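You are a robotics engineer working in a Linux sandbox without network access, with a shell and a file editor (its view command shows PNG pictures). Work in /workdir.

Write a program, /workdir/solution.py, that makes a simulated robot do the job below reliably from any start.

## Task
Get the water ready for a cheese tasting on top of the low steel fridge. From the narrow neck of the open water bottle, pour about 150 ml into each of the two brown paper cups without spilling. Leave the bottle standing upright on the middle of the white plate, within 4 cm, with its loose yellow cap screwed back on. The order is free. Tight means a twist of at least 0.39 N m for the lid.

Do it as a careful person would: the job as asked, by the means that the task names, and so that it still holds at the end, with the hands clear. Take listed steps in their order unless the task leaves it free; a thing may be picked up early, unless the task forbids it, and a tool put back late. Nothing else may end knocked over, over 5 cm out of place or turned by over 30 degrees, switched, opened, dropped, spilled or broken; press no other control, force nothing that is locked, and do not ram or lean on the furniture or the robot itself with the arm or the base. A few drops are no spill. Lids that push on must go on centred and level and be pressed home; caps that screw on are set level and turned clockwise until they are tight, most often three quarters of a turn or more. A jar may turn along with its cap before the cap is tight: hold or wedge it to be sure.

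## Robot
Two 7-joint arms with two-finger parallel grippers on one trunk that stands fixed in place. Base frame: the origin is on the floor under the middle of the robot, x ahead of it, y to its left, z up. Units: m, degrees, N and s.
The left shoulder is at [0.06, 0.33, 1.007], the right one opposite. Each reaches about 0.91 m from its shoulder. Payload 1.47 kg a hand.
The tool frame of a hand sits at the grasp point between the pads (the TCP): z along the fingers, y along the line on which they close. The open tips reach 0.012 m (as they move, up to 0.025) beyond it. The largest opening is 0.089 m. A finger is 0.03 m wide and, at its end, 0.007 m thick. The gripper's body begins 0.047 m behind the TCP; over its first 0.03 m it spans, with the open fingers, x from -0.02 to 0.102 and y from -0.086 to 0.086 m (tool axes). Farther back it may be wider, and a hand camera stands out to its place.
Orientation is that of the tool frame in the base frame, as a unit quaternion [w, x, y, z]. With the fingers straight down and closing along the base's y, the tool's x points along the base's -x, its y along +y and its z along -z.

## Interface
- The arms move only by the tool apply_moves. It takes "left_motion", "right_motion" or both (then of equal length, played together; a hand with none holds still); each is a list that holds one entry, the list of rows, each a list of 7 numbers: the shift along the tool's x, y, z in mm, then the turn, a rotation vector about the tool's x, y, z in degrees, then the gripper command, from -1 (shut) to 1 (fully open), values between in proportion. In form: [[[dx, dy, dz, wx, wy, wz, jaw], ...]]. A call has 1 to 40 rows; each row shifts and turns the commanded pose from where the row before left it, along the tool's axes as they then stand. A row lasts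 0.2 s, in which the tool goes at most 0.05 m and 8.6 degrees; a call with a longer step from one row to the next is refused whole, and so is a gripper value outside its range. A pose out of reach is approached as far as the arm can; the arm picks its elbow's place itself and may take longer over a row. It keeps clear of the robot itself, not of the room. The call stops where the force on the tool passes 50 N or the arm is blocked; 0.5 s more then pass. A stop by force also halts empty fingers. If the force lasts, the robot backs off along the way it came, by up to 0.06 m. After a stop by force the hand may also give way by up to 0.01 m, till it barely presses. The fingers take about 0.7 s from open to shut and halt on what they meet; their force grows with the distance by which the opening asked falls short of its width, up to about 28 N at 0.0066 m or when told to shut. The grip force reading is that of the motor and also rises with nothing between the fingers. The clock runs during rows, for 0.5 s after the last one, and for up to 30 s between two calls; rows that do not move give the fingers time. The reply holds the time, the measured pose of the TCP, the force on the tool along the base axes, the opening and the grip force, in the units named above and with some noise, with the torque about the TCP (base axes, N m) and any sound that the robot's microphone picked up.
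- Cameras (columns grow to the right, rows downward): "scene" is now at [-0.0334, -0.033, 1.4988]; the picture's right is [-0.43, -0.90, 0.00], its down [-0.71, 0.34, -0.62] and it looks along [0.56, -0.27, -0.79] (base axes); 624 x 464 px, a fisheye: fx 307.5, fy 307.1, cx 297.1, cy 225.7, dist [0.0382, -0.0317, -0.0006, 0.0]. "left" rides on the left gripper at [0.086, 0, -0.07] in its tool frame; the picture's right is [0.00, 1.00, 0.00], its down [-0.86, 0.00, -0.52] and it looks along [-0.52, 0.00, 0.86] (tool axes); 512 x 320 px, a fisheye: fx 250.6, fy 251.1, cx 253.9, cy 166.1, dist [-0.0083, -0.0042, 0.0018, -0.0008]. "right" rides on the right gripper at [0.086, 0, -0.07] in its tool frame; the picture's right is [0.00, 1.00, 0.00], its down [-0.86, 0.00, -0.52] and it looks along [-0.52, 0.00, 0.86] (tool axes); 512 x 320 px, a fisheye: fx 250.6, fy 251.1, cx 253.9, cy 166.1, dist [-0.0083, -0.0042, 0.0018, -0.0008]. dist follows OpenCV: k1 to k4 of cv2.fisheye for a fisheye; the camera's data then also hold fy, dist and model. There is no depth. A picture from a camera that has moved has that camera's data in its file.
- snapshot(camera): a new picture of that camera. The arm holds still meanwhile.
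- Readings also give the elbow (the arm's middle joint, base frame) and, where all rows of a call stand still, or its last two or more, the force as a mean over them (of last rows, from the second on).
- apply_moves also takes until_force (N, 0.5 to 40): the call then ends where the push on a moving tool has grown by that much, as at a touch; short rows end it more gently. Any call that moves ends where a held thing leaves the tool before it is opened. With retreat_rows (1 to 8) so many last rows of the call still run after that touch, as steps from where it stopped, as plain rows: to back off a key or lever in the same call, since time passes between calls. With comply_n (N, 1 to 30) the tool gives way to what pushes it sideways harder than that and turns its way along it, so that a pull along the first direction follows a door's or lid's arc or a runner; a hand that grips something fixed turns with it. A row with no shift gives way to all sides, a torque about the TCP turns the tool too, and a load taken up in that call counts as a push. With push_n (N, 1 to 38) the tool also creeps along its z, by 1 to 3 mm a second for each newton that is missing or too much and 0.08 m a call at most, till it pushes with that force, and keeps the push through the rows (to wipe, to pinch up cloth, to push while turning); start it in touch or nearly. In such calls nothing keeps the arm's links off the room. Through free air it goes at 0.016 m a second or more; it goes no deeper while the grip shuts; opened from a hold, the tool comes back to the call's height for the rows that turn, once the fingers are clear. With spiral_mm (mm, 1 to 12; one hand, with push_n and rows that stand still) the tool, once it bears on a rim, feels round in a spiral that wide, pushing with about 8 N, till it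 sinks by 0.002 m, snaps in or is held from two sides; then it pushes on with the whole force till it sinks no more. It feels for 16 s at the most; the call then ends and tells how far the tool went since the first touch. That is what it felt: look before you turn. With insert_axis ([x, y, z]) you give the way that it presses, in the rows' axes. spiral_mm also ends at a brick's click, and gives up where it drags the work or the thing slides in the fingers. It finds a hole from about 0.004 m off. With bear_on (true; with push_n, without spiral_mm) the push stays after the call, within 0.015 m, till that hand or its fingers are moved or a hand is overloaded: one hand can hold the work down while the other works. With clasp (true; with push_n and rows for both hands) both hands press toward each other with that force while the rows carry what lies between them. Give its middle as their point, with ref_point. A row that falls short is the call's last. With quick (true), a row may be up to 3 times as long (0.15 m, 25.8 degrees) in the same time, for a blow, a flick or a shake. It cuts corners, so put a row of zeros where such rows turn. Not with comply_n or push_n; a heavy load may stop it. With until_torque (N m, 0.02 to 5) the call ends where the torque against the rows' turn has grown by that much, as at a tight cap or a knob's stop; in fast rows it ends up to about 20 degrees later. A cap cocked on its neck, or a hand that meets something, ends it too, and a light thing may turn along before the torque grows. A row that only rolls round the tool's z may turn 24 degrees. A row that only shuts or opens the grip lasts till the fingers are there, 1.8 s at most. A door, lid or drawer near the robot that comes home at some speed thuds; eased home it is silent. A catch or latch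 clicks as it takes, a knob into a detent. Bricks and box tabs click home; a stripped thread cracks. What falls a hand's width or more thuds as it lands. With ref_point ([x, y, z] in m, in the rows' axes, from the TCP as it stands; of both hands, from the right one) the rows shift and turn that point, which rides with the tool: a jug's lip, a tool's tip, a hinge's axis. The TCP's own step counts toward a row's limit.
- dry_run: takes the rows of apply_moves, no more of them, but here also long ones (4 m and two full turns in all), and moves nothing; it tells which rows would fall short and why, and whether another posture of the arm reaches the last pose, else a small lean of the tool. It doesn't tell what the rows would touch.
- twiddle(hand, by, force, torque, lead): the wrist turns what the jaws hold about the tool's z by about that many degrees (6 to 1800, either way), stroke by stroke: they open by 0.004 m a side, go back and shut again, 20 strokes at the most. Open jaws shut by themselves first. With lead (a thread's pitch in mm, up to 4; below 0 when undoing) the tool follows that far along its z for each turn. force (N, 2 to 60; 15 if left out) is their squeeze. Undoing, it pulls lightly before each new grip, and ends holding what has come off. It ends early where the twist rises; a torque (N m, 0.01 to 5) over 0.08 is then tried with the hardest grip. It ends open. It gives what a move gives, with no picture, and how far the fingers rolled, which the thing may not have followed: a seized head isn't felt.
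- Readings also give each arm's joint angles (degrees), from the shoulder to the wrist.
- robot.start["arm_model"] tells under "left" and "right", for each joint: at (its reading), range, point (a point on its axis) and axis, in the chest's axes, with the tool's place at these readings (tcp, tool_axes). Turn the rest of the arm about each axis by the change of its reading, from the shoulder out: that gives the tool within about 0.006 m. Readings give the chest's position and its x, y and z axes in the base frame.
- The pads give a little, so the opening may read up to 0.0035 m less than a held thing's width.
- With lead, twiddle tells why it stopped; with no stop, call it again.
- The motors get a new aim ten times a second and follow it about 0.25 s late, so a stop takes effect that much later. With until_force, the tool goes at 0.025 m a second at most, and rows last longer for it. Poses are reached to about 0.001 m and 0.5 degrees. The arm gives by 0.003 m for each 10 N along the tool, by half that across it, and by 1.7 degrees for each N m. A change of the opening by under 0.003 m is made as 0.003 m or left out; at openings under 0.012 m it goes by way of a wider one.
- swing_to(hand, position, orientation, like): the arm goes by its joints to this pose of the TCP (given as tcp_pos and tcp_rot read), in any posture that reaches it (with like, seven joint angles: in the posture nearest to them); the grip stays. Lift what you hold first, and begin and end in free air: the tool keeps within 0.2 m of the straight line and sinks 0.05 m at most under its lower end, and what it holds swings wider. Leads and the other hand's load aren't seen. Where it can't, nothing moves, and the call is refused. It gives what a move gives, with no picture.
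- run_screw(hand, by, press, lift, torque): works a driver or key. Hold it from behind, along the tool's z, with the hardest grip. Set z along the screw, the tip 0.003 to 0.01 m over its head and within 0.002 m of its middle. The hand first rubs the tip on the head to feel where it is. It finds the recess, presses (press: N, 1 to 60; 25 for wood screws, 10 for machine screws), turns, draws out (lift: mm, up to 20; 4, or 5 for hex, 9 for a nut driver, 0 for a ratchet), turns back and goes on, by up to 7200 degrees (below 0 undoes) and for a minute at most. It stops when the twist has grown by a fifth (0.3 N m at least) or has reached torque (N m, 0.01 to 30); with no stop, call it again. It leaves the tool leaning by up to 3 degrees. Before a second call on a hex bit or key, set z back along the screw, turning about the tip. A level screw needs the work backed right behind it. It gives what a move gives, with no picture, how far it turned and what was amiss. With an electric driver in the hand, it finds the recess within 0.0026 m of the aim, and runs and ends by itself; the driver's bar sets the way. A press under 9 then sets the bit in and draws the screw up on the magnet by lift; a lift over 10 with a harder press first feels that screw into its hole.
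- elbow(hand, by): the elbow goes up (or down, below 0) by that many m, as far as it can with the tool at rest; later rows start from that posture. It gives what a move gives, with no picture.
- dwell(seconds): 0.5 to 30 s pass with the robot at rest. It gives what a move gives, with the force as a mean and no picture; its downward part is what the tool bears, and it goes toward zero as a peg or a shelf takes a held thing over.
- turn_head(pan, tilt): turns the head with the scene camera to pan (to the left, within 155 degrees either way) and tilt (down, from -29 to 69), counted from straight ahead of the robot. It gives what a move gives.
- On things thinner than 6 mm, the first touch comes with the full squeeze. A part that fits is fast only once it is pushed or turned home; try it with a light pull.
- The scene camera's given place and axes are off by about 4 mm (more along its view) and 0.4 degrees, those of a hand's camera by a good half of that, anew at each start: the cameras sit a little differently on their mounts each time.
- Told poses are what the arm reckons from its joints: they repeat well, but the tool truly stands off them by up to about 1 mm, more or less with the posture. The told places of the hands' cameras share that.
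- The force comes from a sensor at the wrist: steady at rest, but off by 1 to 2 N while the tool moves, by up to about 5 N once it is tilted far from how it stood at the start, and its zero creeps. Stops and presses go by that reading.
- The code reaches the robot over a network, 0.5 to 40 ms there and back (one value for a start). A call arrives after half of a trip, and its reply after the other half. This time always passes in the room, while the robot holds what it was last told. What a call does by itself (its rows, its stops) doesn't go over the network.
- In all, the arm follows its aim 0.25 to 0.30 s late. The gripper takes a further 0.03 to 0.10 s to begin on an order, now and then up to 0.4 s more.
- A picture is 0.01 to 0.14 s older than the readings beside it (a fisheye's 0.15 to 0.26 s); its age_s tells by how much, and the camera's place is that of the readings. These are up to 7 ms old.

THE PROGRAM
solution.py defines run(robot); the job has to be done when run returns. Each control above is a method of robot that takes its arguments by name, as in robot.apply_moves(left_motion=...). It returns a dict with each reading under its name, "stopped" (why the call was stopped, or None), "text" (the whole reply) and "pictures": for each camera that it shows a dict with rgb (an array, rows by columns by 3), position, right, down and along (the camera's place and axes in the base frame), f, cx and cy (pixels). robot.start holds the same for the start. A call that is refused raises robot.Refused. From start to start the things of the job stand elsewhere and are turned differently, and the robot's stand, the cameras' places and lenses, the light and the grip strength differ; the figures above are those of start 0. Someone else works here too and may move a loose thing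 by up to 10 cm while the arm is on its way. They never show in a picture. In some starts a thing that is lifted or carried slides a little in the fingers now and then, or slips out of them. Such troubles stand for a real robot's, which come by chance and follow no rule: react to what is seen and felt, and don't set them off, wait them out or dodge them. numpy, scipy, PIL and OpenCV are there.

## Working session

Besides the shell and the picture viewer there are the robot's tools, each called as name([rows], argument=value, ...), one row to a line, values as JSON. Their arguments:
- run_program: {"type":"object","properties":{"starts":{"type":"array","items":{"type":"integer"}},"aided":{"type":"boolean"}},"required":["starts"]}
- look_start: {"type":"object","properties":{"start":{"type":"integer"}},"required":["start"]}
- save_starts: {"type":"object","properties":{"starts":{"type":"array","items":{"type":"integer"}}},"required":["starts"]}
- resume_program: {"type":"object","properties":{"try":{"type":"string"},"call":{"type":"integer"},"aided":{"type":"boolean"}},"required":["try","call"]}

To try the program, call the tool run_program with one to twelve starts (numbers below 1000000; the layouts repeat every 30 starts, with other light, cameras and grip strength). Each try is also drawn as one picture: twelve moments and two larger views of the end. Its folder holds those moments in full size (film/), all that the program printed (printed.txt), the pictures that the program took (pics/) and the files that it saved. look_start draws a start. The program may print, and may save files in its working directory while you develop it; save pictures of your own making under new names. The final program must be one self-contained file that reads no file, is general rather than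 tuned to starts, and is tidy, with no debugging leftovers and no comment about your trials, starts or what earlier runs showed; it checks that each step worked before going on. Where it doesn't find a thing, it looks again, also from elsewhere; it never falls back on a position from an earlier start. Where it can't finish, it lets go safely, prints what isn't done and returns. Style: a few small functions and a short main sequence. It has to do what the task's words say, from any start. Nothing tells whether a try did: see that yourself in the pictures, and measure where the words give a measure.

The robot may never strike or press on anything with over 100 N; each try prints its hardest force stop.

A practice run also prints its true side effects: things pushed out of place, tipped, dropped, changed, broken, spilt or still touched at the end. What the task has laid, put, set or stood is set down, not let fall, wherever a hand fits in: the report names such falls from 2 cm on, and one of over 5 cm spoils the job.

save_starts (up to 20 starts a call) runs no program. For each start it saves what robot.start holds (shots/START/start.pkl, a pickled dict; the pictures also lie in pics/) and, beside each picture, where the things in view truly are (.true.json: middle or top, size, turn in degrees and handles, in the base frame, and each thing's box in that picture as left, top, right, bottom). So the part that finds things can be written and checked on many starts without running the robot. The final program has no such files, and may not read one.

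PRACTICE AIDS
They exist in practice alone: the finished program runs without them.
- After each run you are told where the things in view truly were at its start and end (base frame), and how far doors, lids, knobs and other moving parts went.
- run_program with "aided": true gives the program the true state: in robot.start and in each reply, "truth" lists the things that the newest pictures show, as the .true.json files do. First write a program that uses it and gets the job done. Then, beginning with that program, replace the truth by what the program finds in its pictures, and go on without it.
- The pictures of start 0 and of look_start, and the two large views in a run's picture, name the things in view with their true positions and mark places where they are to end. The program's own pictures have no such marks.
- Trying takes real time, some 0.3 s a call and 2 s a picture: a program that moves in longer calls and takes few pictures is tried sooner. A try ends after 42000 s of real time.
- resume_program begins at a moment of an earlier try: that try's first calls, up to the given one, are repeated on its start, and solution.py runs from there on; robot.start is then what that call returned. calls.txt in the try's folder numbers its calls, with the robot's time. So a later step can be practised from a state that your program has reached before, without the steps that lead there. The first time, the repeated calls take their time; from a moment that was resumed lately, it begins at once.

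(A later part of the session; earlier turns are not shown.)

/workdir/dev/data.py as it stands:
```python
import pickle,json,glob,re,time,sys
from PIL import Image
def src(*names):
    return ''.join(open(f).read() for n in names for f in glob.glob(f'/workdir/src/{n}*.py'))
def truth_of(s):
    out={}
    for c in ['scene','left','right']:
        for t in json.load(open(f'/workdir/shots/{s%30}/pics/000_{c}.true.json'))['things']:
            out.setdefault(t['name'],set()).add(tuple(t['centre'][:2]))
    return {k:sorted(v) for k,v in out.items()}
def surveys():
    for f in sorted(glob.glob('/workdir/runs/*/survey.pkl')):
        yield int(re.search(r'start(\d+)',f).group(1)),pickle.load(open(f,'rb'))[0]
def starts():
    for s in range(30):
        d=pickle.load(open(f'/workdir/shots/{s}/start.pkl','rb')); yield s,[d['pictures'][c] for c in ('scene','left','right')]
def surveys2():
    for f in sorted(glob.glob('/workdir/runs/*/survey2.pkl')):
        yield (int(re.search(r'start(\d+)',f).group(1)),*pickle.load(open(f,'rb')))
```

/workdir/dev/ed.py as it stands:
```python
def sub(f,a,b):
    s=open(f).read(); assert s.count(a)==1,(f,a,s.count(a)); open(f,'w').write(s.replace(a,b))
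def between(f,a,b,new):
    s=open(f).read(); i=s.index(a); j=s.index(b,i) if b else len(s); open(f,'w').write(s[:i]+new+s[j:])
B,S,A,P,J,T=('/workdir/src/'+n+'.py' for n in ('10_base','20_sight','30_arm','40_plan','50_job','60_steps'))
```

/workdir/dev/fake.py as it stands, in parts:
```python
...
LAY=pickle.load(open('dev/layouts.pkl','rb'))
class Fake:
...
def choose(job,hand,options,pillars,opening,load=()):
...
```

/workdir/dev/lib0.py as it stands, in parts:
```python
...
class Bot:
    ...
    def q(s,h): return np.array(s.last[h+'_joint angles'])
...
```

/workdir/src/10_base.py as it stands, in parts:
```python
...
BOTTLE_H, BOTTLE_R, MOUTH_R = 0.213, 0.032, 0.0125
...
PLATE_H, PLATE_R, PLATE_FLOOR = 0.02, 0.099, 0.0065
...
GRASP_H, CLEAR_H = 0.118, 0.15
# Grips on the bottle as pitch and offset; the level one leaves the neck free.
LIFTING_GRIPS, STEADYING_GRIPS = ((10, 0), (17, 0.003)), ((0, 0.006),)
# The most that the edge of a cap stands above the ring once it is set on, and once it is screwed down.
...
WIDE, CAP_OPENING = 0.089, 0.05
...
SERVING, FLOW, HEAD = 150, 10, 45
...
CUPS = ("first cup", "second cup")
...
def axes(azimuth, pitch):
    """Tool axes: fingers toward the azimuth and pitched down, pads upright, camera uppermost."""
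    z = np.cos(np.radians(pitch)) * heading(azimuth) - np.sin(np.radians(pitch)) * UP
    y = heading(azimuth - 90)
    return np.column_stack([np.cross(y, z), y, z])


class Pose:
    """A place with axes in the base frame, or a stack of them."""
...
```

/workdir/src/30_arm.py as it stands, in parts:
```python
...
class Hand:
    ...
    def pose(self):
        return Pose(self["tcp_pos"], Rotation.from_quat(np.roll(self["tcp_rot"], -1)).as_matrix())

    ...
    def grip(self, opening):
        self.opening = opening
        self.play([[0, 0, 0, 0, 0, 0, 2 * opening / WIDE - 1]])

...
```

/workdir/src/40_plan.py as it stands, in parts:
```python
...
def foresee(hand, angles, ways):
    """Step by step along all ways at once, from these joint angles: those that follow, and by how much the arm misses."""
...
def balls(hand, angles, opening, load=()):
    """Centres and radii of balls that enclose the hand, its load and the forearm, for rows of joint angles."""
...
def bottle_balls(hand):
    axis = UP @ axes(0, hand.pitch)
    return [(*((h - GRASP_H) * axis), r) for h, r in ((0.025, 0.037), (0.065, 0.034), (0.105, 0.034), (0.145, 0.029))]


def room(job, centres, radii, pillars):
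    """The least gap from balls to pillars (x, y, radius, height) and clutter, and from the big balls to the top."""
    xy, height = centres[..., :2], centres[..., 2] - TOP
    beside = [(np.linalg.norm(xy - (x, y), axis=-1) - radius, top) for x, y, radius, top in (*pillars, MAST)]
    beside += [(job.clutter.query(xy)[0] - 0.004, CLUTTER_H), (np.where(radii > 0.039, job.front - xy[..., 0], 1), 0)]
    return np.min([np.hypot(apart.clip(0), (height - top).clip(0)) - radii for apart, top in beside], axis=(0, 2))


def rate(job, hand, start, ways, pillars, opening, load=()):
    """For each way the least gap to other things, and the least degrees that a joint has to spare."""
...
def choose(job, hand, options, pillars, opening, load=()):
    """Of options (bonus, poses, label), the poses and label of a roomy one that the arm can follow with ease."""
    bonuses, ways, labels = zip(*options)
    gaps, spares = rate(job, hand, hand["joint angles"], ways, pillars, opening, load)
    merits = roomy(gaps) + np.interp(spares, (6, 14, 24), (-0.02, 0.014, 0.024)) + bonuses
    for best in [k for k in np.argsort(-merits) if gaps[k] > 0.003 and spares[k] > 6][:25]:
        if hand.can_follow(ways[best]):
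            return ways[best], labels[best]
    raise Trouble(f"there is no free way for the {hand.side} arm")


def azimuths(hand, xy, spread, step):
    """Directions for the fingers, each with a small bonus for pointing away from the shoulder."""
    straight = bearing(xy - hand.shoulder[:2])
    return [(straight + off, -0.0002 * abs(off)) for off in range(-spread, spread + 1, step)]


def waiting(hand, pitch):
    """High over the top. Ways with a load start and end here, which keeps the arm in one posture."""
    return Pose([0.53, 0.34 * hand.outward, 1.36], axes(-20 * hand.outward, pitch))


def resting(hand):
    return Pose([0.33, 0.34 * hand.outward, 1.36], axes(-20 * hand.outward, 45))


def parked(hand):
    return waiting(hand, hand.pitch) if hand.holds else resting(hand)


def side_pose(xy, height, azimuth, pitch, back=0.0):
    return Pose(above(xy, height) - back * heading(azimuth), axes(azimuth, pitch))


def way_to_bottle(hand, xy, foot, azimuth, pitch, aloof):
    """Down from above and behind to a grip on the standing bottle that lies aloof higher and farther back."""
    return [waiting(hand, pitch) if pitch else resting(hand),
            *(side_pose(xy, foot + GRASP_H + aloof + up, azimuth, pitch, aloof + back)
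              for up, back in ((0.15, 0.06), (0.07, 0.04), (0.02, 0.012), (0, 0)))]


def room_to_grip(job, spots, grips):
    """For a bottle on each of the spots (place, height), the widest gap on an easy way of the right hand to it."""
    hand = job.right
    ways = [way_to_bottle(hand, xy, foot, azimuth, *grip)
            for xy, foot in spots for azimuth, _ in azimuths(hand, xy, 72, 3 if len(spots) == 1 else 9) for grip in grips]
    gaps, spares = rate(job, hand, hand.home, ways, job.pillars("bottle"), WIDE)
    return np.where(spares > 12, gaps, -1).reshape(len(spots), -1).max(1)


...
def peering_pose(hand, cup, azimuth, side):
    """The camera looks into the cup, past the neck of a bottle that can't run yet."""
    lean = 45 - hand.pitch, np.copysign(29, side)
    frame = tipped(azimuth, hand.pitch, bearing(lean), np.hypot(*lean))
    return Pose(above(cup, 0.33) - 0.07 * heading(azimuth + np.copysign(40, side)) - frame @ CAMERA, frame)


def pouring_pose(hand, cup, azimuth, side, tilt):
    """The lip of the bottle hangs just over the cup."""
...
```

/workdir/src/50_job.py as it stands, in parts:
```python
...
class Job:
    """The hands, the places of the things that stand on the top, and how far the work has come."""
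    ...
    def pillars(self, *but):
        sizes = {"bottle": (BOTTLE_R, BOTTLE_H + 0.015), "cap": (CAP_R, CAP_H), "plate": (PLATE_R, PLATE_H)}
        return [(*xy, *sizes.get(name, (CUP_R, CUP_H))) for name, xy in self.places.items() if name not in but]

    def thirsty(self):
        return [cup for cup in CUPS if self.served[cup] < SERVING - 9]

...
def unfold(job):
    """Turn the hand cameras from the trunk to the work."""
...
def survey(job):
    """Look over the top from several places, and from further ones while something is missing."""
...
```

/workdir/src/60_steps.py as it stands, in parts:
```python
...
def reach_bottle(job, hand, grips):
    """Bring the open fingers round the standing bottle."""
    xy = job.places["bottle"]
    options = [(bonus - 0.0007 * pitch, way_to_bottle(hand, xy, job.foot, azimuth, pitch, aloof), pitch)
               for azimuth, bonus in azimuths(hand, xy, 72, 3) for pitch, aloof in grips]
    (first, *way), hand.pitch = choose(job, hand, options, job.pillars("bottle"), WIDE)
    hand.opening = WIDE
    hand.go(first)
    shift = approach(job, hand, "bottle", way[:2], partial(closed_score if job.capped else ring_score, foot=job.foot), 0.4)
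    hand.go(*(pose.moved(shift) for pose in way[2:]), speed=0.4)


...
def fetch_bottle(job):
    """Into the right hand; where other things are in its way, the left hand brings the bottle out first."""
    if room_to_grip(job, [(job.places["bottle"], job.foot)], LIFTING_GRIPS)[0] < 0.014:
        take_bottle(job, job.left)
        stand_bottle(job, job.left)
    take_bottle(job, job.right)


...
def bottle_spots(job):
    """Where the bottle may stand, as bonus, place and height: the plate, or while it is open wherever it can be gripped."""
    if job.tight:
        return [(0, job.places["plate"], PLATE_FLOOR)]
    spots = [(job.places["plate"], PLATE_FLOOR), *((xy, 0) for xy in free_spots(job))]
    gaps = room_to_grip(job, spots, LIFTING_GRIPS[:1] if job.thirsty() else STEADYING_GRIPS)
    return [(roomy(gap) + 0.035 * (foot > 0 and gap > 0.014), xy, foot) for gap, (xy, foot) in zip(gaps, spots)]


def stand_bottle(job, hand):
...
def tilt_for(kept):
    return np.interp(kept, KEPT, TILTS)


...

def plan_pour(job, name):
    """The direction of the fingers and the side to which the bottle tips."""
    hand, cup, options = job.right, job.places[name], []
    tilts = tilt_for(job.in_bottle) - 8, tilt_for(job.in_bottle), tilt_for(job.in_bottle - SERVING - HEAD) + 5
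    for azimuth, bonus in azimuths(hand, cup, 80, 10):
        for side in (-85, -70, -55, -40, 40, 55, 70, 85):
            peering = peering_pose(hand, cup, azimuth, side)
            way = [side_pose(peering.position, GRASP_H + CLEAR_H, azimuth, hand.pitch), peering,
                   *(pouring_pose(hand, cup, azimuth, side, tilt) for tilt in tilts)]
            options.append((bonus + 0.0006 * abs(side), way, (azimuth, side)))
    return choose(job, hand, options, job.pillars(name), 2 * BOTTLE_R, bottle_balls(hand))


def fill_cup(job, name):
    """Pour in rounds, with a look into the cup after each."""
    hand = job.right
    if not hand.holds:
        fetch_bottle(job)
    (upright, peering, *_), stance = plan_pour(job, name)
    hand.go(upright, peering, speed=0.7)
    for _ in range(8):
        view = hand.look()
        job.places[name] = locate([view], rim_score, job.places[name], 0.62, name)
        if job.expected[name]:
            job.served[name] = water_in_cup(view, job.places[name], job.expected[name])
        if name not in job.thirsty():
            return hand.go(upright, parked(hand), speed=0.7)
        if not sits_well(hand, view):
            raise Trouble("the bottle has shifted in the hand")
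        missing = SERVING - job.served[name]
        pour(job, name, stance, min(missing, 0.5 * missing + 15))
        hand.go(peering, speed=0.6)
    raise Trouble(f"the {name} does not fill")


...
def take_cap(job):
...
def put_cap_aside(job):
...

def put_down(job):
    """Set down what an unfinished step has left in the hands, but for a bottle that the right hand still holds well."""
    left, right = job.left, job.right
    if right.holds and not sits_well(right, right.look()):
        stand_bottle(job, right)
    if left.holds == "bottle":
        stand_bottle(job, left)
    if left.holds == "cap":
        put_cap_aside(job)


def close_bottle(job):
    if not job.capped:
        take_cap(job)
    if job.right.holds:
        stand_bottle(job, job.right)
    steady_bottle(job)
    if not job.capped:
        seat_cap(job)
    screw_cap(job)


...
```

```bash
cd /workdir && cat > /tmp/t21.py <<'E'
import sys; sys.path.insert(0,'dev')
import fake; from fake import *
n,order=int(sys.argv[1]),int(sys.argv[2])
fake.L=L=LAY[n]; fake.ORDER=order; fake.OUT=[]; fake.TT=[]; F=Fake(n); job=Job(F); unfold(job); survey(job)
print(job.places,job.front)
fetch_bottle(job); hand=job.right
def table(name):
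    print(name,job.places[name],np.round(hand['joint angles']),job.in_bottle)
    cup=job.places[name]; tilts = tilt_for(job.in_bottle) - 8, tilt_for(job.in_bottle), tilt_for(job.in_bottle - SERVING - HEAD) + 5
    AZ=[a for a,_ in azimuths(hand,cup,80,10)]; print('    ',' '.join('%7d'%a for a in AZ))
    for side in (-85,-70,-55,-40,-25,0,25,40,55,70,85):
        W=[]
        for a in AZ:
            pe=peering_pose(hand,cup,a,side); W.append([side_pose(pe.position,GRASP_H+CLEAR_H,a,hand.pitch),pe,*(pouring_pose(hand,cup,a,side,t) for t in tilts)])
        g,s=rate(job,hand,hand['joint angles'],W,job.pillars(name),0.064,bottle_balls(hand))
        print('%4d'%side,' '.join('%4d/%2d'%(a*1000,b) if b>0 else '      .' for a,b in zip(g,s)))
for name in CUPS:
    table(name)
    try: fill_cup(job,name)
    except (Trouble,SystemExit) as e: print('ERR',e,np.round(hand['joint angles']),hand.pose.position); break
print(fake.OUT)
E
python3 /tmp/t21.py 21 1; python3 /tmp/t21.py 17 0
```

```text
{'first cup': array([ 0.713, -0.092]), 'second cup': array([ 0.579, -0.325]), 'plate': array([0.525, 0.287]), 'cap': array([0.712, 0.024]), 'bottle': array([0.771, 0.097])} 0.42600000000000016
first cup [ 0.713 -0.092] [ 27. -40. -22. 126.  28.  15. -42.] 372.06931702344554
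         -59     -49     -39     -29     -19      -9       0      10      20      30      40      50      60      70      80      90     100
 -85       .       .       .   -8/10   -9/18   -9/23       .       .       .   47/29   49/16   25/36    0/47   -2/48  -18/43  -28/33  -11/17
 -70       .       .       .   -8/31   -9/32   -9/35   -9/34   79/15       .   93/39   70/44   55/44   38/42   26/38   25/32   36/22       .
 -55       .       .       .   -8/31   -9/32   -9/38   -9/47   98/15       .   92/39   86/36   75/34   73/30   61/23   52/12       .       .
 -40       .       .       .   -8/31   -9/32   -9/38   -9/47  114/ 3       .  105/29   91/24   80/20   75/13       .       .       .       .
 -25       .       .       .   -8/31   -9/32   -9/38   -9/47       .       .   94/15   84/10   74/ 4       .       .       .       .       .
   0       .       .  -52/ 4  -39/16  -16/22       .       .       .       .       .       .       .       .       .       .       .       .
  25       .       .       .       .       .       .       .       .       .       .       .       .   -8/ 0  -24/ 3  -35/ 6       .       .
  40       .       .       .       .  -16/35       .       .       .       .       .       .       .       .  -37/ 5  -37/12       .       .
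  55       .       .  -52/21  -39/31  -16/43       .       .       .    8/ 3       .       .       .       .  -37/13   -9/13       .       .
  70       .  -59/25  -52/26  -39/31  -16/38  -15/ 7   -3/20       .  -13/ 3       .       .  -36/11  -32/28  -28/27  -22/13       .       .
  85  -62/18  -59/25  -52/26  -39/28  -16/27    1/13   -1/20       .  -30/ 6       .  -43/17  -43/31  -43/27  -43/11  -40/ 1       .       .
second cup [ 0.579 -0.325] [ 164.   35. -175.  121.   69.   35.  -69.] 222.06931702344554
         -79     -69     -59     -49     -39     -29     -19      -9       0      10      20      30      40      50      60      70      80
 -85       .       .       .  -27/ 3  -38/ 4  -11/ 3       .       .       .       .       .       .       .       .       .       .       .
 -70  -37/ 4   -9/ 5  -19/ 5  -27/ 4  -38/ 4   24/ 3       .       .       .       .       .       .       .       .       .       .       .
 -55   -7/ 6  -13/ 5  -19/ 5  -27/ 4  -38/ 4   75/ 3       .       .       .       .       .       .       .       .       .       .       .
 -40  -15/ 6   -9/ 5  -19/ 5  -27/ 4  -38/ 4       .       .       .       .       .       .       .       .       .       .       .       .
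 -25   -7/ 6   -9/ 5  -19/ 5  -27/ 4  -38/ 4       .       .       .       .       .       .       .       .       .       .       .       .
   0  -65/ 5  -65/ 4  -65/ 3  -65/ 3  -65/ 2       .       .       .       .       .       .       .       .       .       .       .       .
  25  -65/ 5  -65/ 4  -65/ 3  -65/ 3  -65/ 2       .       .       .       .       .       .       .       .       .       .       .       .
  40  -65/ 5  -65/ 4  -65/ 3  -65/ 3  -65/ 2       .       .       .       .       .       .       .       .       .       .       .       .
  55  -65/ 5  -65/ 4  -65/ 3  -65/ 3  -65/ 2       .       .       .       .       .       .       .       .       .       .       .       .
  70  -65/ 5  -65/ 4  -65/ 3  -65/ 3  -65/ 2  -38/ 1   -4/ 1       .       .       .       .       .       .       .       .       .       .
  85  -65/ 5  -65/ 4  -65/ 3  -65/ 3  -65/ 2  -38/ 1   -4/ 1       .       .       .       .       .       .       .       .       .       .
ERR  [ 164.   35. -175.  121.   69.   35.  -69.] [ 0.53  -0.337  1.36 ]
['reach10:33/55', 'pour[ 30 -85]:48/29', "['plan', 'pour'] FAIL gap -0.007 spare 4"]
{'first cup': array([ 0.438, -0.077]), 'second cup': array([ 0.751, -0.078]), 'plate': array([0.59, 0.37]), 'cap': array([0.652, 0.069]), 'bottle': array([ 0.546, -0.045])} 0.3660000000000001
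first cup [ 0.438 -0.077] [ 36. -43. -29. 127.  10.  13. -29.] 372.06931702344554
         -46     -36     -26     -16      -6       3      13      23      33      43      53      63      73      83      93     103     113
 -85       .       .  -65/ 3  -50/14  -65/29  -52/25   30/ 8   85/15       .  125/ 6   93/ 4  108/ 5   99/10   93/18   92/27   89/35   88/36
 -70  -65/12  -65/19  -50/28  -50/29  -48/29  -18/24   30/15   85/11  135/ 9  151/ 6  144/ 4  138/ 5  134/10  134/18  134/28  134/35  134/36
 -55  -65/28  -65/29  -50/28  -50/29  -48/26  -18/21   30/20   85/16  135/10  170/ 6  174/ 4  172/ 5  172/10  172/18  172/28  172/35  172/36
 -40  -65/30  -65/29  -50/28  -50/29  -48/29  -18/25   30/21   85/16  135/10  170/ 6  205/ 4  205/ 5  205/10  203/18  192/28  188/35  186/36
 -25  -65/30  -65/29  -50/28  -50/29  -48/29  -18/25   30/21   85/16  135/10  170/ 6  206/ 4  228/ 5  216/10  203/18  192/28  188/35  186/36
   0  -65/16  -50/16  -22/17   13/16   49/11   84/ 6  119/ 4  156/ 6  193/10  197/16  187/24  184/33  177/41  152/45  124/45   99/45   80/44
  25  -65/16  -53/16  -27/17    2/16   32/11   62/ 6   91/ 4  121/ 6  152/10  183/16  187/24  184/31  177/34  152/38  124/42   99/45   80/44
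  40  -65/16  -65/16  -40/17  -14/16   13/11   36/ 6   59/ 4   88/ 6  126/10  166/16  187/21  184/24  177/28  152/32  124/36   97/40   72/44
  55  -65/16  -65/16  -49/17  -28/16   -5/11   21/ 6   49/ 4   77/ 6   93/10  102/12  124/15  172/18  162/22  126/28   92/34   62/40   38/44
  70  -65/16  -50/16  -50/17  -21/16    8/11   30/ 6   28/ 4    2/ 6   19/ 7  137/11  116/14   94/19   83/25   76/32   49/39   31/37   30/29
  85  -50/16  -50/16  -23/17    4/16   15/ 9  -32/ 5  -65/ 4   19/ 6   77/10   55/14   23/19   15/25   16/31   19/26   23/18   22/13    4/11
ERR the right arm did not get to its place [-20. -63.  80. 153. 175.  31. -38.] [0.383 0.022 0.991]
['Lreach10:19/31', 'Lstand[0.55 0.1 ]:53/27', 'reach10:32/21', 'pour[ 24 -85]:86/16']
```

```bash
cd /workdir && python3 - <<'E'
import sys; sys.path.insert(0,'dev')
from ed import *
sub(P,'np.interp(spares, (6, 14, 24), (-0.02, 0.014, 0.024))','np.interp(spares, (6, 15, 30), (-0.03, 0.01, 0.03))')
between(T,'def plan_pour','def fill_cup','''def plan_pour(job, name):
    """The direction of the fingers and the side to which the bottle tips; tipped sideways it can't swing in the pads."""
    hand, cup, options = job.right, job.places[name], []
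    tilts = tilt_for(job.in_bottle) - 8, tilt_for(job.in_bottle), tilt_for(job.in_bottle - SERVING - HEAD) + 5
    for azimuth, bonus in azimuths(hand, cup, 80, 8):
        for side in (-85, -70, -55, -40, 40, 55, 70, 85):
            peering = peering_pose(hand, cup, azimuth, side)
            upright = side_pose(peering.position, GRASP_H + CLEAR_H, azimuth, hand.pitch)
            tipping = [pouring_pose(hand, cup, azimuth, side, tilt) for tilt in tilts]
            way = [upright, peering, *tipping, peering, *tipping, peering, upright, parked(hand)]
            options.append((bonus + 0.0006 * abs(side), way, (azimuth, side)))
    return choose(job, hand, options, job.pillars(name), 2 * BOTTLE_R, bottle_balls(hand))


''')
between(T,'def put_down','def close_bottle','''def put_down(job):
    """Set down what an unfinished step has left in the hands, so that the step starts with a new grip."""
    if job.right.holds and job.thirsty():
        stand_bottle(job, job.right)
    if job.left.holds == "bottle":
        stand_bottle(job, job.left)
    if job.left.holds == "cap":
        put_cap_aside(job)


''')
E
cat > /tmp/t6.py <<'E'
import sys; sys.path.insert(0,'dev')
import fake; from fake import *
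n,order=int(sys.argv[1]),int(sys.argv[2])
fake.L=L=LAY[n]; fake.ORDER=order; fake.OUT=[]; fake.TT=[]; F=Fake(n); job=Job(F); unfold(job); survey(job)
print(job.places,job.front)
for name in CUPS: fill_cup(job,name)
take_cap(job); hand=job.right; print(np.round(hand['joint angles']))
spots=[(job.places['plate'],PLATE_FLOOR)]+[(np.array([job.front+x,y]),0) for x in (0.06,0.1,0.14,0.18,0.22) for y in np.arange(-0.14,0.4,0.04)]
G=room_to_grip(job,spots,STEADYING_GRIPS)
for (xy,foot),g0 in zip(spots,G):
    g,s=rate(job,hand,hand['joint angles'],[[side_pose(xy,foot+GRASP_H+up,a,hand.pitch) for up in (CLEAR_H,0)] for a,_ in azimuths(hand,xy,50,10)],job.pillars('plate'),WIDE,bottle_balls(hand))
    if g0>0: print(xy,'steady %.0f stand %.0f'%(g0*1000,1000*np.where(s>12,g,-1).max()),'plate %.3f left %.2f'%(np.linalg.norm(xy-job.places['plate']),np.linalg.norm(xy-job.left.shoulder[:2])))
E
python3 /tmp/t6.py 6 0
```

```text
{'first cup': array([ 0.504, -0.03 ]), 'second cup': array([ 0.666, -0.088]), 'plate': array([0.527, 0.284]), 'cap': array([0.704, 0.12 ]), 'bottle': array([0.578, 0.118])} 0.41400000000000015
[  9. -34. -12. 119.  37.  30. -46.]
[0.527 0.284] steady 9 stand 79 plate 0.000 left 0.47
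[ 0.474 -0.14 ] steady 64 stand 33 plate 0.427 left 0.63
[ 0.474 -0.1  ] steady 32 stand -5 plate 0.388 left 0.60
[ 0.474 -0.06 ] steady 6 stand -37 plate 0.348 left 0.57
[0.474 0.14 ] steady 5 stand 27 plate 0.153 left 0.46
[0.474 0.3  ] steady 7 stand 101 plate 0.055 left 0.42
[0.474 0.34 ] steady 33 stand 120 plate 0.077 left 0.41
[0.474 0.38 ] steady 37 stand 120 plate 0.110 left 0.42
[ 0.514 -0.14 ] steady 60 stand 29 plate 0.424 left 0.65
[ 0.514 -0.1  ] steady 29 stand -10 plate 0.384 left 0.63
[ 0.514 -0.06 ] steady 1 stand -37 plate 0.344 left 0.60
[0.514 0.14 ] steady 16 stand 22 plate 0.145 left 0.49
[0.514 0.18 ] steady 53 stand 33 plate 0.105 left 0.48
[0.514 0.34 ] steady 37 stand 108 plate 0.057 left 0.45
[0.514 0.38 ] steady 37 stand 126 plate 0.097 left 0.46
[ 0.554 -0.14 ] steady 38 stand 34 plate 0.425 left 0.68
[ 0.554 -0.1  ] steady 12 stand -2 plate 0.385 left 0.65
[0.554 0.14 ] steady 18 stand 10 plate 0.147 left 0.53
[0.554 0.22 ] steady 11 stand 44 plate 0.069 left 0.51
[0.554 0.3  ] steady 9 stand 75 plate 0.031 left 0.49
[0.554 0.34 ] steady 37 stand 100 plate 0.062 left 0.49
[0.554 0.38 ] steady 37 stand 119 plate 0.100 left 0.50
[ 0.594 -0.14 ] steady 37 stand 8 plate 0.429 left 0.71
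[ 0.594 -0.1  ] steady 3 stand -8 plate 0.390 left 0.69
[0.594 0.18 ] steady 20 stand 23 plate 0.124 left 0.55
[0.594 0.26 ] steady 7 stand 64 plate 0.071 left 0.54
[0.594 0.3  ] steady 4 stand 70 plate 0.069 left 0.53
[0.594 0.34 ] steady 36 stand 97 plate 0.087 left 0.53
[0.594 0.38 ] steady 37 stand -1000 plate 0.117 left 0.54
[ 0.634 -0.14 ] steady 19 stand -20 plate 0.437 left 0.74
[0.634 0.22 ] steady 3 stand 35 plate 0.125 left 0.58
[0.634 0.26 ] steady 2 stand 48 plate 0.110 left 0.58
[0.634 0.3  ] steady 13 stand 70 plate 0.108 left 0.57
[0.634 0.34 ] steady 37 stand 84 plate 0.121 left 0.57
```

View /workdir/shots/6/pics/000_scene.png

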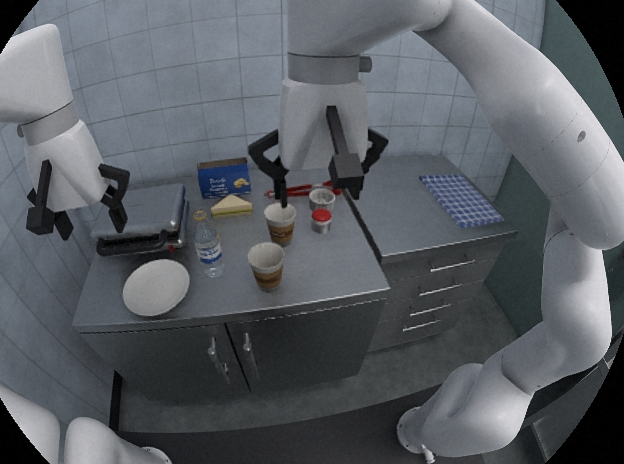

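```bash
cd /workdir && cat > /tmp/t6b.py <<'E'
import sys; sys.path.insert(0,'dev')
import fake; from fake import *
n=int(sys.argv[1])
fake.L=L=LAY[n]; fake.ORDER=0; fake.OUT=[]; fake.TT=[]; F=Fake(n); job=Job(F); unfold(job); survey(job)
hand=job.right; xy=job.places['plate']; A=[a for a,_ in azimuths(hand,xy,60,6)]
for start in (resting(hand),waiting(hand,10),Pose([0.4,-0.1,1.3],axes(30,30))):
    W=[[start]+way_to_bottle(hand,xy,PLATE_FLOOR,a,0,0.006)[1:] for a in A]
    g,s=rate(job,hand,hand.home,W,job.pillars('bottle','cap'),WIDE)
    *_,(q,m)=foresee(hand,hand.home,W); C,R=balls(hand,q,WIDE)
    for k,a in enumerate(A):
        each=[room(job,C[k:k+1,j:j+1],R[j:j+1],job.pillars('bottle','cap'))[0] for j in range(len(R))]; j=np.argmin(each)
        if s[k]>0: print('%4d gap %4d spare %3d'%(a,g[k]*1000,s[k]),np.round(q[k]),'ball',j,len(R),C[k,j],'%d'%(each[j]*1000))
    print()
E
python3 /tmp/t6b.py 6
```

```text
  -7 gap  -65 spare  10 [ -80. -106.   68.   63.   34.   50.   75.] ball 25 27 [0.027 0.026 0.917] -43
  -1 gap  -65 spare   7 [ -76. -108.   71.   73.   39.   39.   71.] ball 25 27 [0.013 0.026 0.905] -56
   4 gap  -65 spare   7 [ -73. -109.   74.   80.   44.   29.   65.] ball 25 27 [0.006 0.025 0.9  ] -63
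  10 gap  -65 spare   7 [ -71. -108.   78.   85.   50.   19.   58.] ball 25 27 [0.001 0.026 0.903] -65
  16 gap  -65 spare  11 [ -70. -105.   84.   88.   57.    8.   48.] ball 25 27 [-0.002  0.03   0.918] -65
  22 gap  -65 spare  19 [-71. -97.  94.  88.  67.  -5.  29.] ball 25 27 [-0.001  0.038  0.96 ] -62
  28 gap  -65 spare  44 [-81. -71. 124.  87.  58. -31.   7.] ball 25 27 [0.051 0.036 1.093] -17
  40 gap   43 spare  32 [ 36.  59.  39.  88.  18. -62. -43.] ball 7 27 [0.455 0.209 0.959] 43
  70 gap    8 spare  13 [  32.   36.   20.   93.  143.   39. -162.] ball 10 27 [0.443 0.042 1.001] 8
  76 gap   -9 spare  23 [  34.   36.   15.   92.  133.   43. -152.] ball 10 27 [0.468 0.035 1.001] -9
  82 gap  -20 spare  30 [  35.   38.   12.   90.  124.   48. -144.] ball 10 27 [0.495 0.03  1.001] -20
  88 gap  -20 spare  37 [  35.   40.    9.   87.  116.   54. -138.] ball 10 27 [0.521 0.028 1.001] -20
  94 gap  -10 spare  42 [  35.   43.    7.   83.  109.   60. -132.] ball 10 27 [0.548 0.029 1.001] -10
 100 gap  -23 spare  47 [  35.   46.    4.   77.  103.   66. -127.] ball 20 27 [0.479 0.018 0.999] -23
 106 gap  -34 spare  49 [  35.   51.    3.   70.   99.   72. -123.] ball 20 27 [0.508 0.014 0.991] -34
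 112 gap  -32 spare  37 [  35.   57.    1.   60.   95.   78. -118.] ball 20 27 [0.537 0.014 0.982] -32

  -7 gap  -65 spare   7 [ -82. -109.   63.   63.   40.   52.   73.] ball 25 27 [0.035 0.022 0.902] -37
  -1 gap  -65 spare   4 [ -78. -111.   66.   72.   46.   42.   68.] ball 25 27 [0.022 0.021 0.888] -49
   4 gap  -65 spare   2 [ -75. -113.   68.   79.   53.   32.   61.] ball 25 27 [0.016 0.019 0.879] -56
  16 gap   43 spare  17 [ 61.  78.  34.  38.  46. -67. -69.] ball 17 27 [0.425 0.264 0.959] 43
  22 gap   43 spare  27 [ 59.  65.  20.  62.  49. -64. -51.] ball 7 27 [0.436 0.235 0.959] 43
  28 gap   43 spare  36 [ 64.  58.   5.  76.  47. -57. -35.] ball 7 27 [0.442 0.226 0.959] 43
  34 gap   41 spare  42 [ 71.  54. -11.  87.  38. -52. -16.] ball 20 27 [0.34  0.11  0.911] 41
  64 gap   32 spare  10 [  44.   33.    7.   95.  156.   40. -165.] ball 10 27 [0.418 0.052 1.001] 32
  70 gap    8 spare  22 [  50.   34.   -3.   95.  146.   45. -153.] ball 10 27 [0.443 0.042 1.001] 8
  76 gap   -9 spare  30 [  52.   35.   -8.   94.  138.   50. -144.] ball 10 27 [0.468 0.035 1.001] -9
  82 gap  -20 spare  37 [  53.   37.  -12.   92.  131.   56. -138.] ball 10 27 [0.495 0.03  1.001] -20
  88 gap  -20 spare  42 [  52.   40.  -14.   89.  125.   63. -133.] ball 10 27 [0.521 0.028 1.001] -20
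  94 gap  -10 spare  46 [  51.   43.  -16.   84.  120.   69. -128.] ball 10 27 [0.548 0.029 1.001] -10
 100 gap  -27 spare  50 [  50.   48.  -18.   78.  116.   75. -124.] ball 20 27 [0.479 0.018 0.994] -27
 106 gap  -37 spare  50 [  48.   52.  -20.   70.  113.   82. -120.] ball 20 27 [0.508 0.014 0.987] -37
 112 gap  -32 spare  37 [  46.   59.  -21.   60.  111.   87. -116.] ball 20 27 [0.538 0.014 0.98 ] -31

  -7 gap  -65 spare  10 [ -80. -106.   69.   63.   33.   50.   76.] ball 25 27 [0.026 0.027 0.919] -44
  -1 gap  -65 spare   8 [ -76. -108.   71.   73.   38.   39.   71.] ball 25 27 [0.013 0.026 0.907] -57
   4 gap  -65 spare   7 [ -73. -109.   74.   80.   43.   29.   65.] ball 25 27 [0.005 0.026 0.902] -64
  10 gap  -65 spare   8 [ -71. -108.   78.   85.   49.   19.   58.] ball 25 27 [0.    0.027 0.905] -65
  16 gap  -65 spare  11 [ -70. -105.   84.   88.   57.    8.   48.] ball 25 27 [-0.002  0.03   0.919] -65
  22 gap  -65 spare  19 [-71. -96.  94.  88.  66.  -5.  30.] ball 25 27 [-0.     0.038  0.961] -62
  28 gap  -65 spare  43 [-80. -72. 122.  87.  58. -30.   9.] ball 25 27 [0.048 0.037 1.088] -20
  34 gap  -18 spare  40 [-88. -63. 134.  92.  39. -41.  13.] ball 25 27 [0.096 0.022 1.136] 22
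  40 gap   43 spare  30 [ 31.  64.  50.  87.  15. -63. -52.] ball 7 27 [0.455 0.209 0.959] 43
  46 gap   12 spare  38 [ 44.  52.  20.  93.  11. -56. -22.] ball 20 27 [0.374 0.081 0.908] 12
  70 gap    8 spare  11 [  30.   36.   22.   93.  143.   38. -163.] ball 10 27 [0.443 0.042 1.001] 8
  76 gap   -9 spare  21 [  31.   37.   19.   92.  132.   42. -153.] ball 10 27 [0.468 0.035 1.001] -9
  82 gap  -20 spare  29 [  31.   38.   16.   90.  122.   46. -145.] ball 10 27 [0.495 0.03  1.001] -20
  88 gap  -20 spare  36 [  31.   40.   15.   87.  114.   51. -139.] ball 10 27 [0.521 0.028 1.001] -20
  94 gap  -10 spare  42 [  31.   43.   13.   83.  106.   57. -133.] ball 10 27 [0.548 0.029 1.001] -10
 100 gap  -22 spare  47 [  31.   47.   12.   77.  100.   63. -128.] ball 20 27 [0.479 0.018 1.   ] -22
 106 gap  -33 spare  49 [  30.   52.   10.   70.   94.   69. -123.] ball 20 27 [0.508 0.014 0.991] -33
 112 gap  -32 spare  37 [  31.   58.    9.   60.   89.   75. -118.] ball 20 27 [0.537 0.014 0.983] -32
```

```bash
cd /workdir && python3 - <<'E'
import sys; sys.path.insert(0,'dev')
from ed import *
sub(B,'''# Grips on the bottle as pitch and offset; the level one leaves the neck free.
LIFTING_GRIPS, STEADYING_GRIPS = ((10, 0), (17, 0.003)), ((0, 0.006),)''','''# Grips on the bottle as pitch, offset and the pitch that the hand sets out with; the level ones leave the neck free.
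LIFTING_GRIPS, STEADYING_GRIPS = ((10, 0, 10), (17, 0.003, 17)), ((0, 0.006, 10), (0, 0.006, 45))''')
sub(P,'azimuth, pitch, aloof):','azimuth, pitch, aloof, first_pitch):')
sub(P,'[waiting(hand, pitch) if pitch else resting(hand),','[waiting(hand, first_pitch),')
between(P,'def resting','def side_pose','''def parked(hand):
    return waiting(hand, hand.pitch) if hand.holds else Pose([0.33, 0.34 * hand.outward, 1.36], axes(-20 * hand.outward, 45))


''')
sub(P,'''    ways = [way_to_bottle(hand, xy, foot, azimuth, *grip)
            for xy, foot in spots for azimuth, _ in azimuths(hand, xy, 72, 3 if len(spots) == 1 else 9) for grip in grips]''','''    ways = [way_to_bottle(hand, xy, foot, azimuth, *grip)
            for xy, foot in spots for azimuth, _ in azimuths(hand, xy, 72, 6) for grip in grips]''')
sub(T,'''(bonus - 0.0007 * pitch, way_to_bottle(hand, xy, job.foot, azimuth, pitch, aloof), pitch)
               for azimuth, bonus in azimuths(hand, xy, 72, 3) for pitch, aloof in grips]''','''(bonus - 0.0007 * grip[0], way_to_bottle(hand, xy, job.foot, azimuth, *grip), grip[0])
               for azimuth, bonus in azimuths(hand, xy, 72, 3) for grip in grips]''')
sub(T,'LIFTING_GRIPS[:1] if','LIFTING_GRIPS if')
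E
(timeout 570 python3 dev/fake.py 0 > /tmp/f0.txt 2>&1 &  timeout 570 python3 dev/fake.py 1 > /tmp/f1.txt 2>&1; wait); cut -c1-330 /tmp/f0.txt; grep -E '!|afresh|FAIL|Not' /tmp/f1.txt | cut -c1-330; wc -l /tmp/f1.txt
```

```text
0 reach17:31/41 pour[ -6 -70]:47/26 pour[ 27 -85]:68/32 cap52:57/66 standplate:81/31 reach0:40/36 seat:19/49 rsw125 Done. 214s 1.8
1 reach10:49/34 pour[ 79 -85]:76/31 pour[ 63 -85]:27/35 cap62:14/65 standplate:58/44 rsw106 reach0:31/37 seat:19/48 rsw121 Done. 220s 1.8
2 Lreach10:61/30 Lstandplate:90/29 lsw91 reach17:71/22 pour[32 85]:56/32 pour[ 26 -70]:8/40! cap52:35/65 stand[0.53 0.25]:33/48 rsw96 reach0:63/36 seat:18/46 rsw127 Lreach10:49/30 Lstandplate:90/29 lsw91 Done. 282s 1.9
3 reach17:25/28 pour[ 75 -85]:67/33 pour[ 12 -70]:19/21 cap52:28/65 standplate:71/50 rsw90 reach0:30/46 seat:28/59 rsw116 Done. 214s 1.8
4 reach17:19/31 pour[ 82 -85]:97/32 pour[24 70]:28/51 cap52:33/66 standplate:67/54 rsw89 reach0:28/48 seat:26/58 rsw115 Done. 214s 1.7
5 reach17:46/31 pour[ 65 -85]:105/34 pour[ 27 -85]:42/33 cap52:36/66 standplate:104/44 reach0:35/28 seat:19/57 rsw126 Done. 213s 1.7
6 reach17:22/38 pour[ 42 -85]:111/27 pour[30 70]:75/42 cap52:56/63 standplate:79/36 reach0:32/37 seat:18/46 rsw128 Done. 215s 1.7
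7 reach17:47/34 pour[ 64 -85]:97/34 pour[ 48 -85]:31/33 cap52:35/63 stand[0.43 0.13]:49/40 rsw103 reach0:30/27 seat:30/42 Lreach10:94/31 Lstandplate:109/33 Done. 253s 2.0
8 reach17:17/52 pour[ 34 -85]:102/26 pour[ 40 -85]:29/53 cap52:60/65 standplate:100/34 reach0:29/36 seat:19/48 Done. 219s 2.0
9 reach10:75/42 pour[ 65 -85]:100/35 pour[ 46 -85]:32/42 cap52:58/65 standplate:113/31 reach0:44/32 seat:19/49 Done. 224s 1.6
10 reach10:29/23 pour[ 76 -85]:93/37 pour[  1 -55]:67/25 cap52:64/66 standplate:47/49 rsw109 reach0:34/30 seat:18/51 Done. 214s 1.8
11 Lreach10:31/39 Lstandplate:113/28 reach10:55/48 pour[ 36 -85]:120/22 pour[  4 -85]:71/21 cap52:58/65 standplate:61/29 rsw102 reach0:44/39 seat:18/43 rsw127 Done. 248s 1.6
12 Lreach10:56/31 Lstandplate:113/32 reach10:31/38 pour[109 -85]:85/28 pour[-3 85]:41/26 cap52:85/64 standplate:37/41 reach0:30/32 seat:18/43 rsw128 Done. 248s 1.5
13 reach10:30/39 pour[ 59 -85]:41/51 pour[ 39 -70]:27/49 cap52:43/67 standplate:56/51 rsw102 reach0:44/39 seat:18/56 Done. 215s 1.9
14 reach10:51/41 pour[ 72 -85]:77/36 pour[13 70]:28/36 cap52:106/65 standplate:39/21 rsw139 reach0:29/42 seat:19/44 rsw119 Done. 215s 1.6
15 reach10:23/33 pour[ 73 -85]:101/21 pour[ 12 -70]:59/49 cap52:34/47 standplate:51/45 rsw98 reach0:31/41 seat:19/48 rsw120 Done. 216s 1.9
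16 reach10:25/29 pour[ 83 -85]:95/34 pour[ 26 -70]:35/41 cap52:51/64 standplate:41/47 rsw107 reach0:33/39 seat:27/58 rsw130 Done. 214s 1.7
17 Lreach10:19/31 Lstandplate:51/29 lsw118 reach10:47/35 pour[ 98 -85]:93/33 pour[ 52 -85]:48/40 cap52:99/62 stand[0.43 0.28]:30/41 rsw106 reach0:34/31 seat:19/33 rsw125 Lreach10:83/32 Lstandplate:48/29 lsw123 Done. 289s 1.8
18 reach17:20/37 pour[38 85]:47/26 pour[-9 85]:25/34 cap52:40/65 standplate:96/38 rsw80 reach0:29/36 seat:26/52 rsw115 Done. 213s 1.8
19 reach10:43/32 pour[ 68 -85]:97/33 pour[ 6 85]:42/47 cap52:69/64 standplate:32/48 rsw106 reach0:44/31 seat:31/62 Done. 221s 1.6
20 reach10:31/18 pour[ 79 -85]:67/33 pour[ 41 -70]:74/30 cap52:27/44 standplate:29/45 rsw111 reach0:26/31 seat:28/64 rsw132 Done. 215s 1.9
21 reach10:33/55 pour[ 57 -85]:56/33 pour[ 36 -70]:79/44 cap52:36/66 standplate:41/15 rsw112 reach0:34/45 seat:19/46 rsw120 Done. 217s 1.9
22 Lreach10:56/32 Lstandplate:113/21 reach10:55/45 pour[ 88 -85]:93/34 pour[ 32 -85]:42/29 cap52:78/60 standplate:54/48 rsw110 reach0:31/41 seat:19/38 rsw122 Done. 248s 1.8
23 reach10:99/34 pour[ 84 -85]:98/34 pour[ 52 -85]:50/35 cap42:31/40 standplate:46/26 rsw104 reach0:44/34 seat:30/59 Done. 228s 1.8
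24 reach10:55/35 pour[ 46 -85]:93/28 pour[-17  85]:34/27 cap52:37/63 standplate:32/49 rsw102 reach0:44/30 seat:30/61 Done. 223s 1.4
25 reach10:64/34 pour[ 78 -85]:93/32 pour[34 55]:29/46 cap52:29/62 standplate:113/35 reach0:44/36 seat:18/46 Done. 216s 1.5
26 reach10:30/27 pour[ 84 -85]:95/25 pour[27 70]:71/33 cap52:64/64 standplate:54/44 Starting afresh: the right arm did not get to its place. rsw175 cap52:40/48 cap52:64/47 reach0:44/34 seat:28/57 Done. 263s 1.0
27 reach10:87/30 pour[ 27 -85]:36/29 pour[43 85]:17/9! cap52:92/66 stand[0.49 0.07]:90/31 reach0:79/30 seat:30/54 Lreach10:89/30 Lstandplate:113/31 Done. 256s 1.0
28 reach17:28/30 pour[ 52 -85]:97/30 pour[ 27 -85]:96/31 cap52:69/64 standplate:95/37 reach0:28/33 seat:18/42 rsw129 Done. 215s 1.0
29 reach10:21/44 pour[ 63 -85]:25/30 pour[ 52 -70]:11/10! cap52:78/65 standplate:54/39 rsw96 reach0:44/33 seat:19/48 Done. 220s 1.2
2 Lreach10:61/30 Lstandplate:90/29 lsw91 reach17:71/22 ['plan', 'pour'] FAIL gap -0.037 spare 0 67s 0.5
21 reach10:33/55 pour[ 36 -85]:78/32 pour[ 25 -85]:67/10! cap52:36/66 stand[0.57 0.13]:48/14 rsw150 reach0:33/35 seat:19/56 rsw126 Lreach10:61/27 Lstandplate:113/32 Done. 253s 1.9
26 reach10:30/27 pour[27 70]:75/34 pour[ 84 -85]:94/23 cap52:64/64 standplate:55/45 Starting afresh: the right arm did not get to its place. rsw175 cap52:40/48 cap52:64/47 reach0:44/34 seat:28/57 Done. 262s 1.4
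29 reach10:21/44 pour[ 52 -70]:11/11! pour[ 63 -85]:23/30 cap52:78/65 standplate:54/39 rsw96 reach0:44/33 seat:19/48 Done. 220s 1.1
30 /tmp/f1.txt
```

```bash
cd /workdir && sed -i 's/azimuths(hand,cup,80,10)/azimuths(hand,cup,80,8)/' /tmp/t21.py && python3 /tmp/t21.py 2 1 | cut -c1-180; python3 /tmp/t21.py 29 1 | head -14| cut -c1-180
```

```text
{'first cup': array([0.843, 0.045]), 'second cup': array([ 0.543, -0.026]), 'plate': array([0.572, 0.407]), 'cap': array([0.766, 0.12 ]), 'bottle': array([0.522, 0.099])} 0.4700000
first cup [0.843 0.045] [ 27. -38. -23. 121.  16.  25. -31.] 372.06931702344554
         -54     -46     -38     -30     -22     -14      -6       1       9      17      25      33      41      49      57      65      73      81      89      97     105
 -85       .       .       .       .       .       .       .       .       .       .       .       .       .       .       .       .       .       .       .       .       .
 -70       .       .       .       .       .       .       .       .       .       .       .       .       .       .       .       .       .       .       .       .       .
 -55       .       .       .       .       .       .       .       .       .       .       .       .       .       .       .       .       .       .       .       .       .
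 -40       .       .       .       .       .       .       .       .       .       .       .       .       .       .       .       .       .       .       .       .       .
 -25       .       .       .       .       .       .       .       .       .       .       .       .       .       .       .       .       .       .       .       .       .
   0       .       .       .       .       .       .       .       .       .       .       .       .       .       .       .       .       .       .       .       .       .
  25       .       .       .       .       .       .       .       .       .       .       .       .       .       .       .       .       .       .       .       .       .
  40       .       .       .       .       .       .       .       .       .       .       .       .       .       .       .       .       .       .       .       .       .
  55       .       .       .       .       .       .       .       .       .       .       .       .       .       .       .       .       .       .       .       .       .
  70       .       .       .       .       .       .  -15/ 2       .       .  -36/35       .       .       .       .       .       .       .       .       .       .       .
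  85       .       .       .       .       .  -37/15  -37/33       .       .  -37/30       .       .       .       .       .       .       .       .       .       .       .
ERR  [ 27. -38. -23. 121.  16.  25. -31.] [ 0.53 -0.34  1.36]
['Lreach10:61/30', 'Lstandplate:90/29', 'lsw91', 'reach17:71/22', "['plan', 'pour'] FAIL gap -0.037 spare 0"]
{'first cup': array([ 0.842, -0.044]), 'second cup': array([ 0.556, -0.268]), 'plate': array([0.539, 0.383]), 'cap': array([0.712, 0.12 ]), 'bottle': array([0.806, 0.078])} 0.42600
first cup [ 0.842 -0.044] [ 34. -42. -27. 127.  14.  14. -33.] 372.06931702344554
         -59     -51     -43     -35     -27     -19     -11      -3       4      12      20      28      36      44      52      60      68      76      84      92     100
 -85       .       .       .       .       .       .       .       .       .       .       .       .       .   24/ 4   -6/11  -21/13  -26/ 9       .       .       .       .
 -70       .       .       .       .       .       .       .       .       .       .       .       .       .   18/ 4   11/11    9/12    1/ 5       .       .       .       .
 -55       .       .       .       .       .       .       .       .       .       .       .       .       .   18/ 1       .       .       .       .       .       .       .
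 -40       .       .       .       .       .       .       .       .       .       .       .       .       .       .       .       .       .       .       .       .       .
 -25       .       .       .       .       .       .       .       .       .       .       .       .       .       .       .       .       .       .       .       .       .
   0       .       .       .       .       .       .       .       .       .       .       .       .       .       .       .       .       .       .       .       .       .
  25       .       .       .       .       .       .       .       .       .       .       .       .       .       .       .       .       .       .       .       .       .
  40       .       .       .       .       .       .       .       .       .       .       .       .       .       .       .       .       .       .       .       .       .
  55       .       .       .       .       .       .       .       .  -29/41       .       .       .       .       .       .       .       .       .       .       .       .
  70       .       .       .       .  -23/16  -28/38       .       .  -31/51       .       .       .       .       .       .       .       .       .       .       .       .
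  85       .       .       .       .  -31/28  -29/27       .       .  -27/35       .       .       .       .  -35/ 0       .       .       .       .       .       .       .
```

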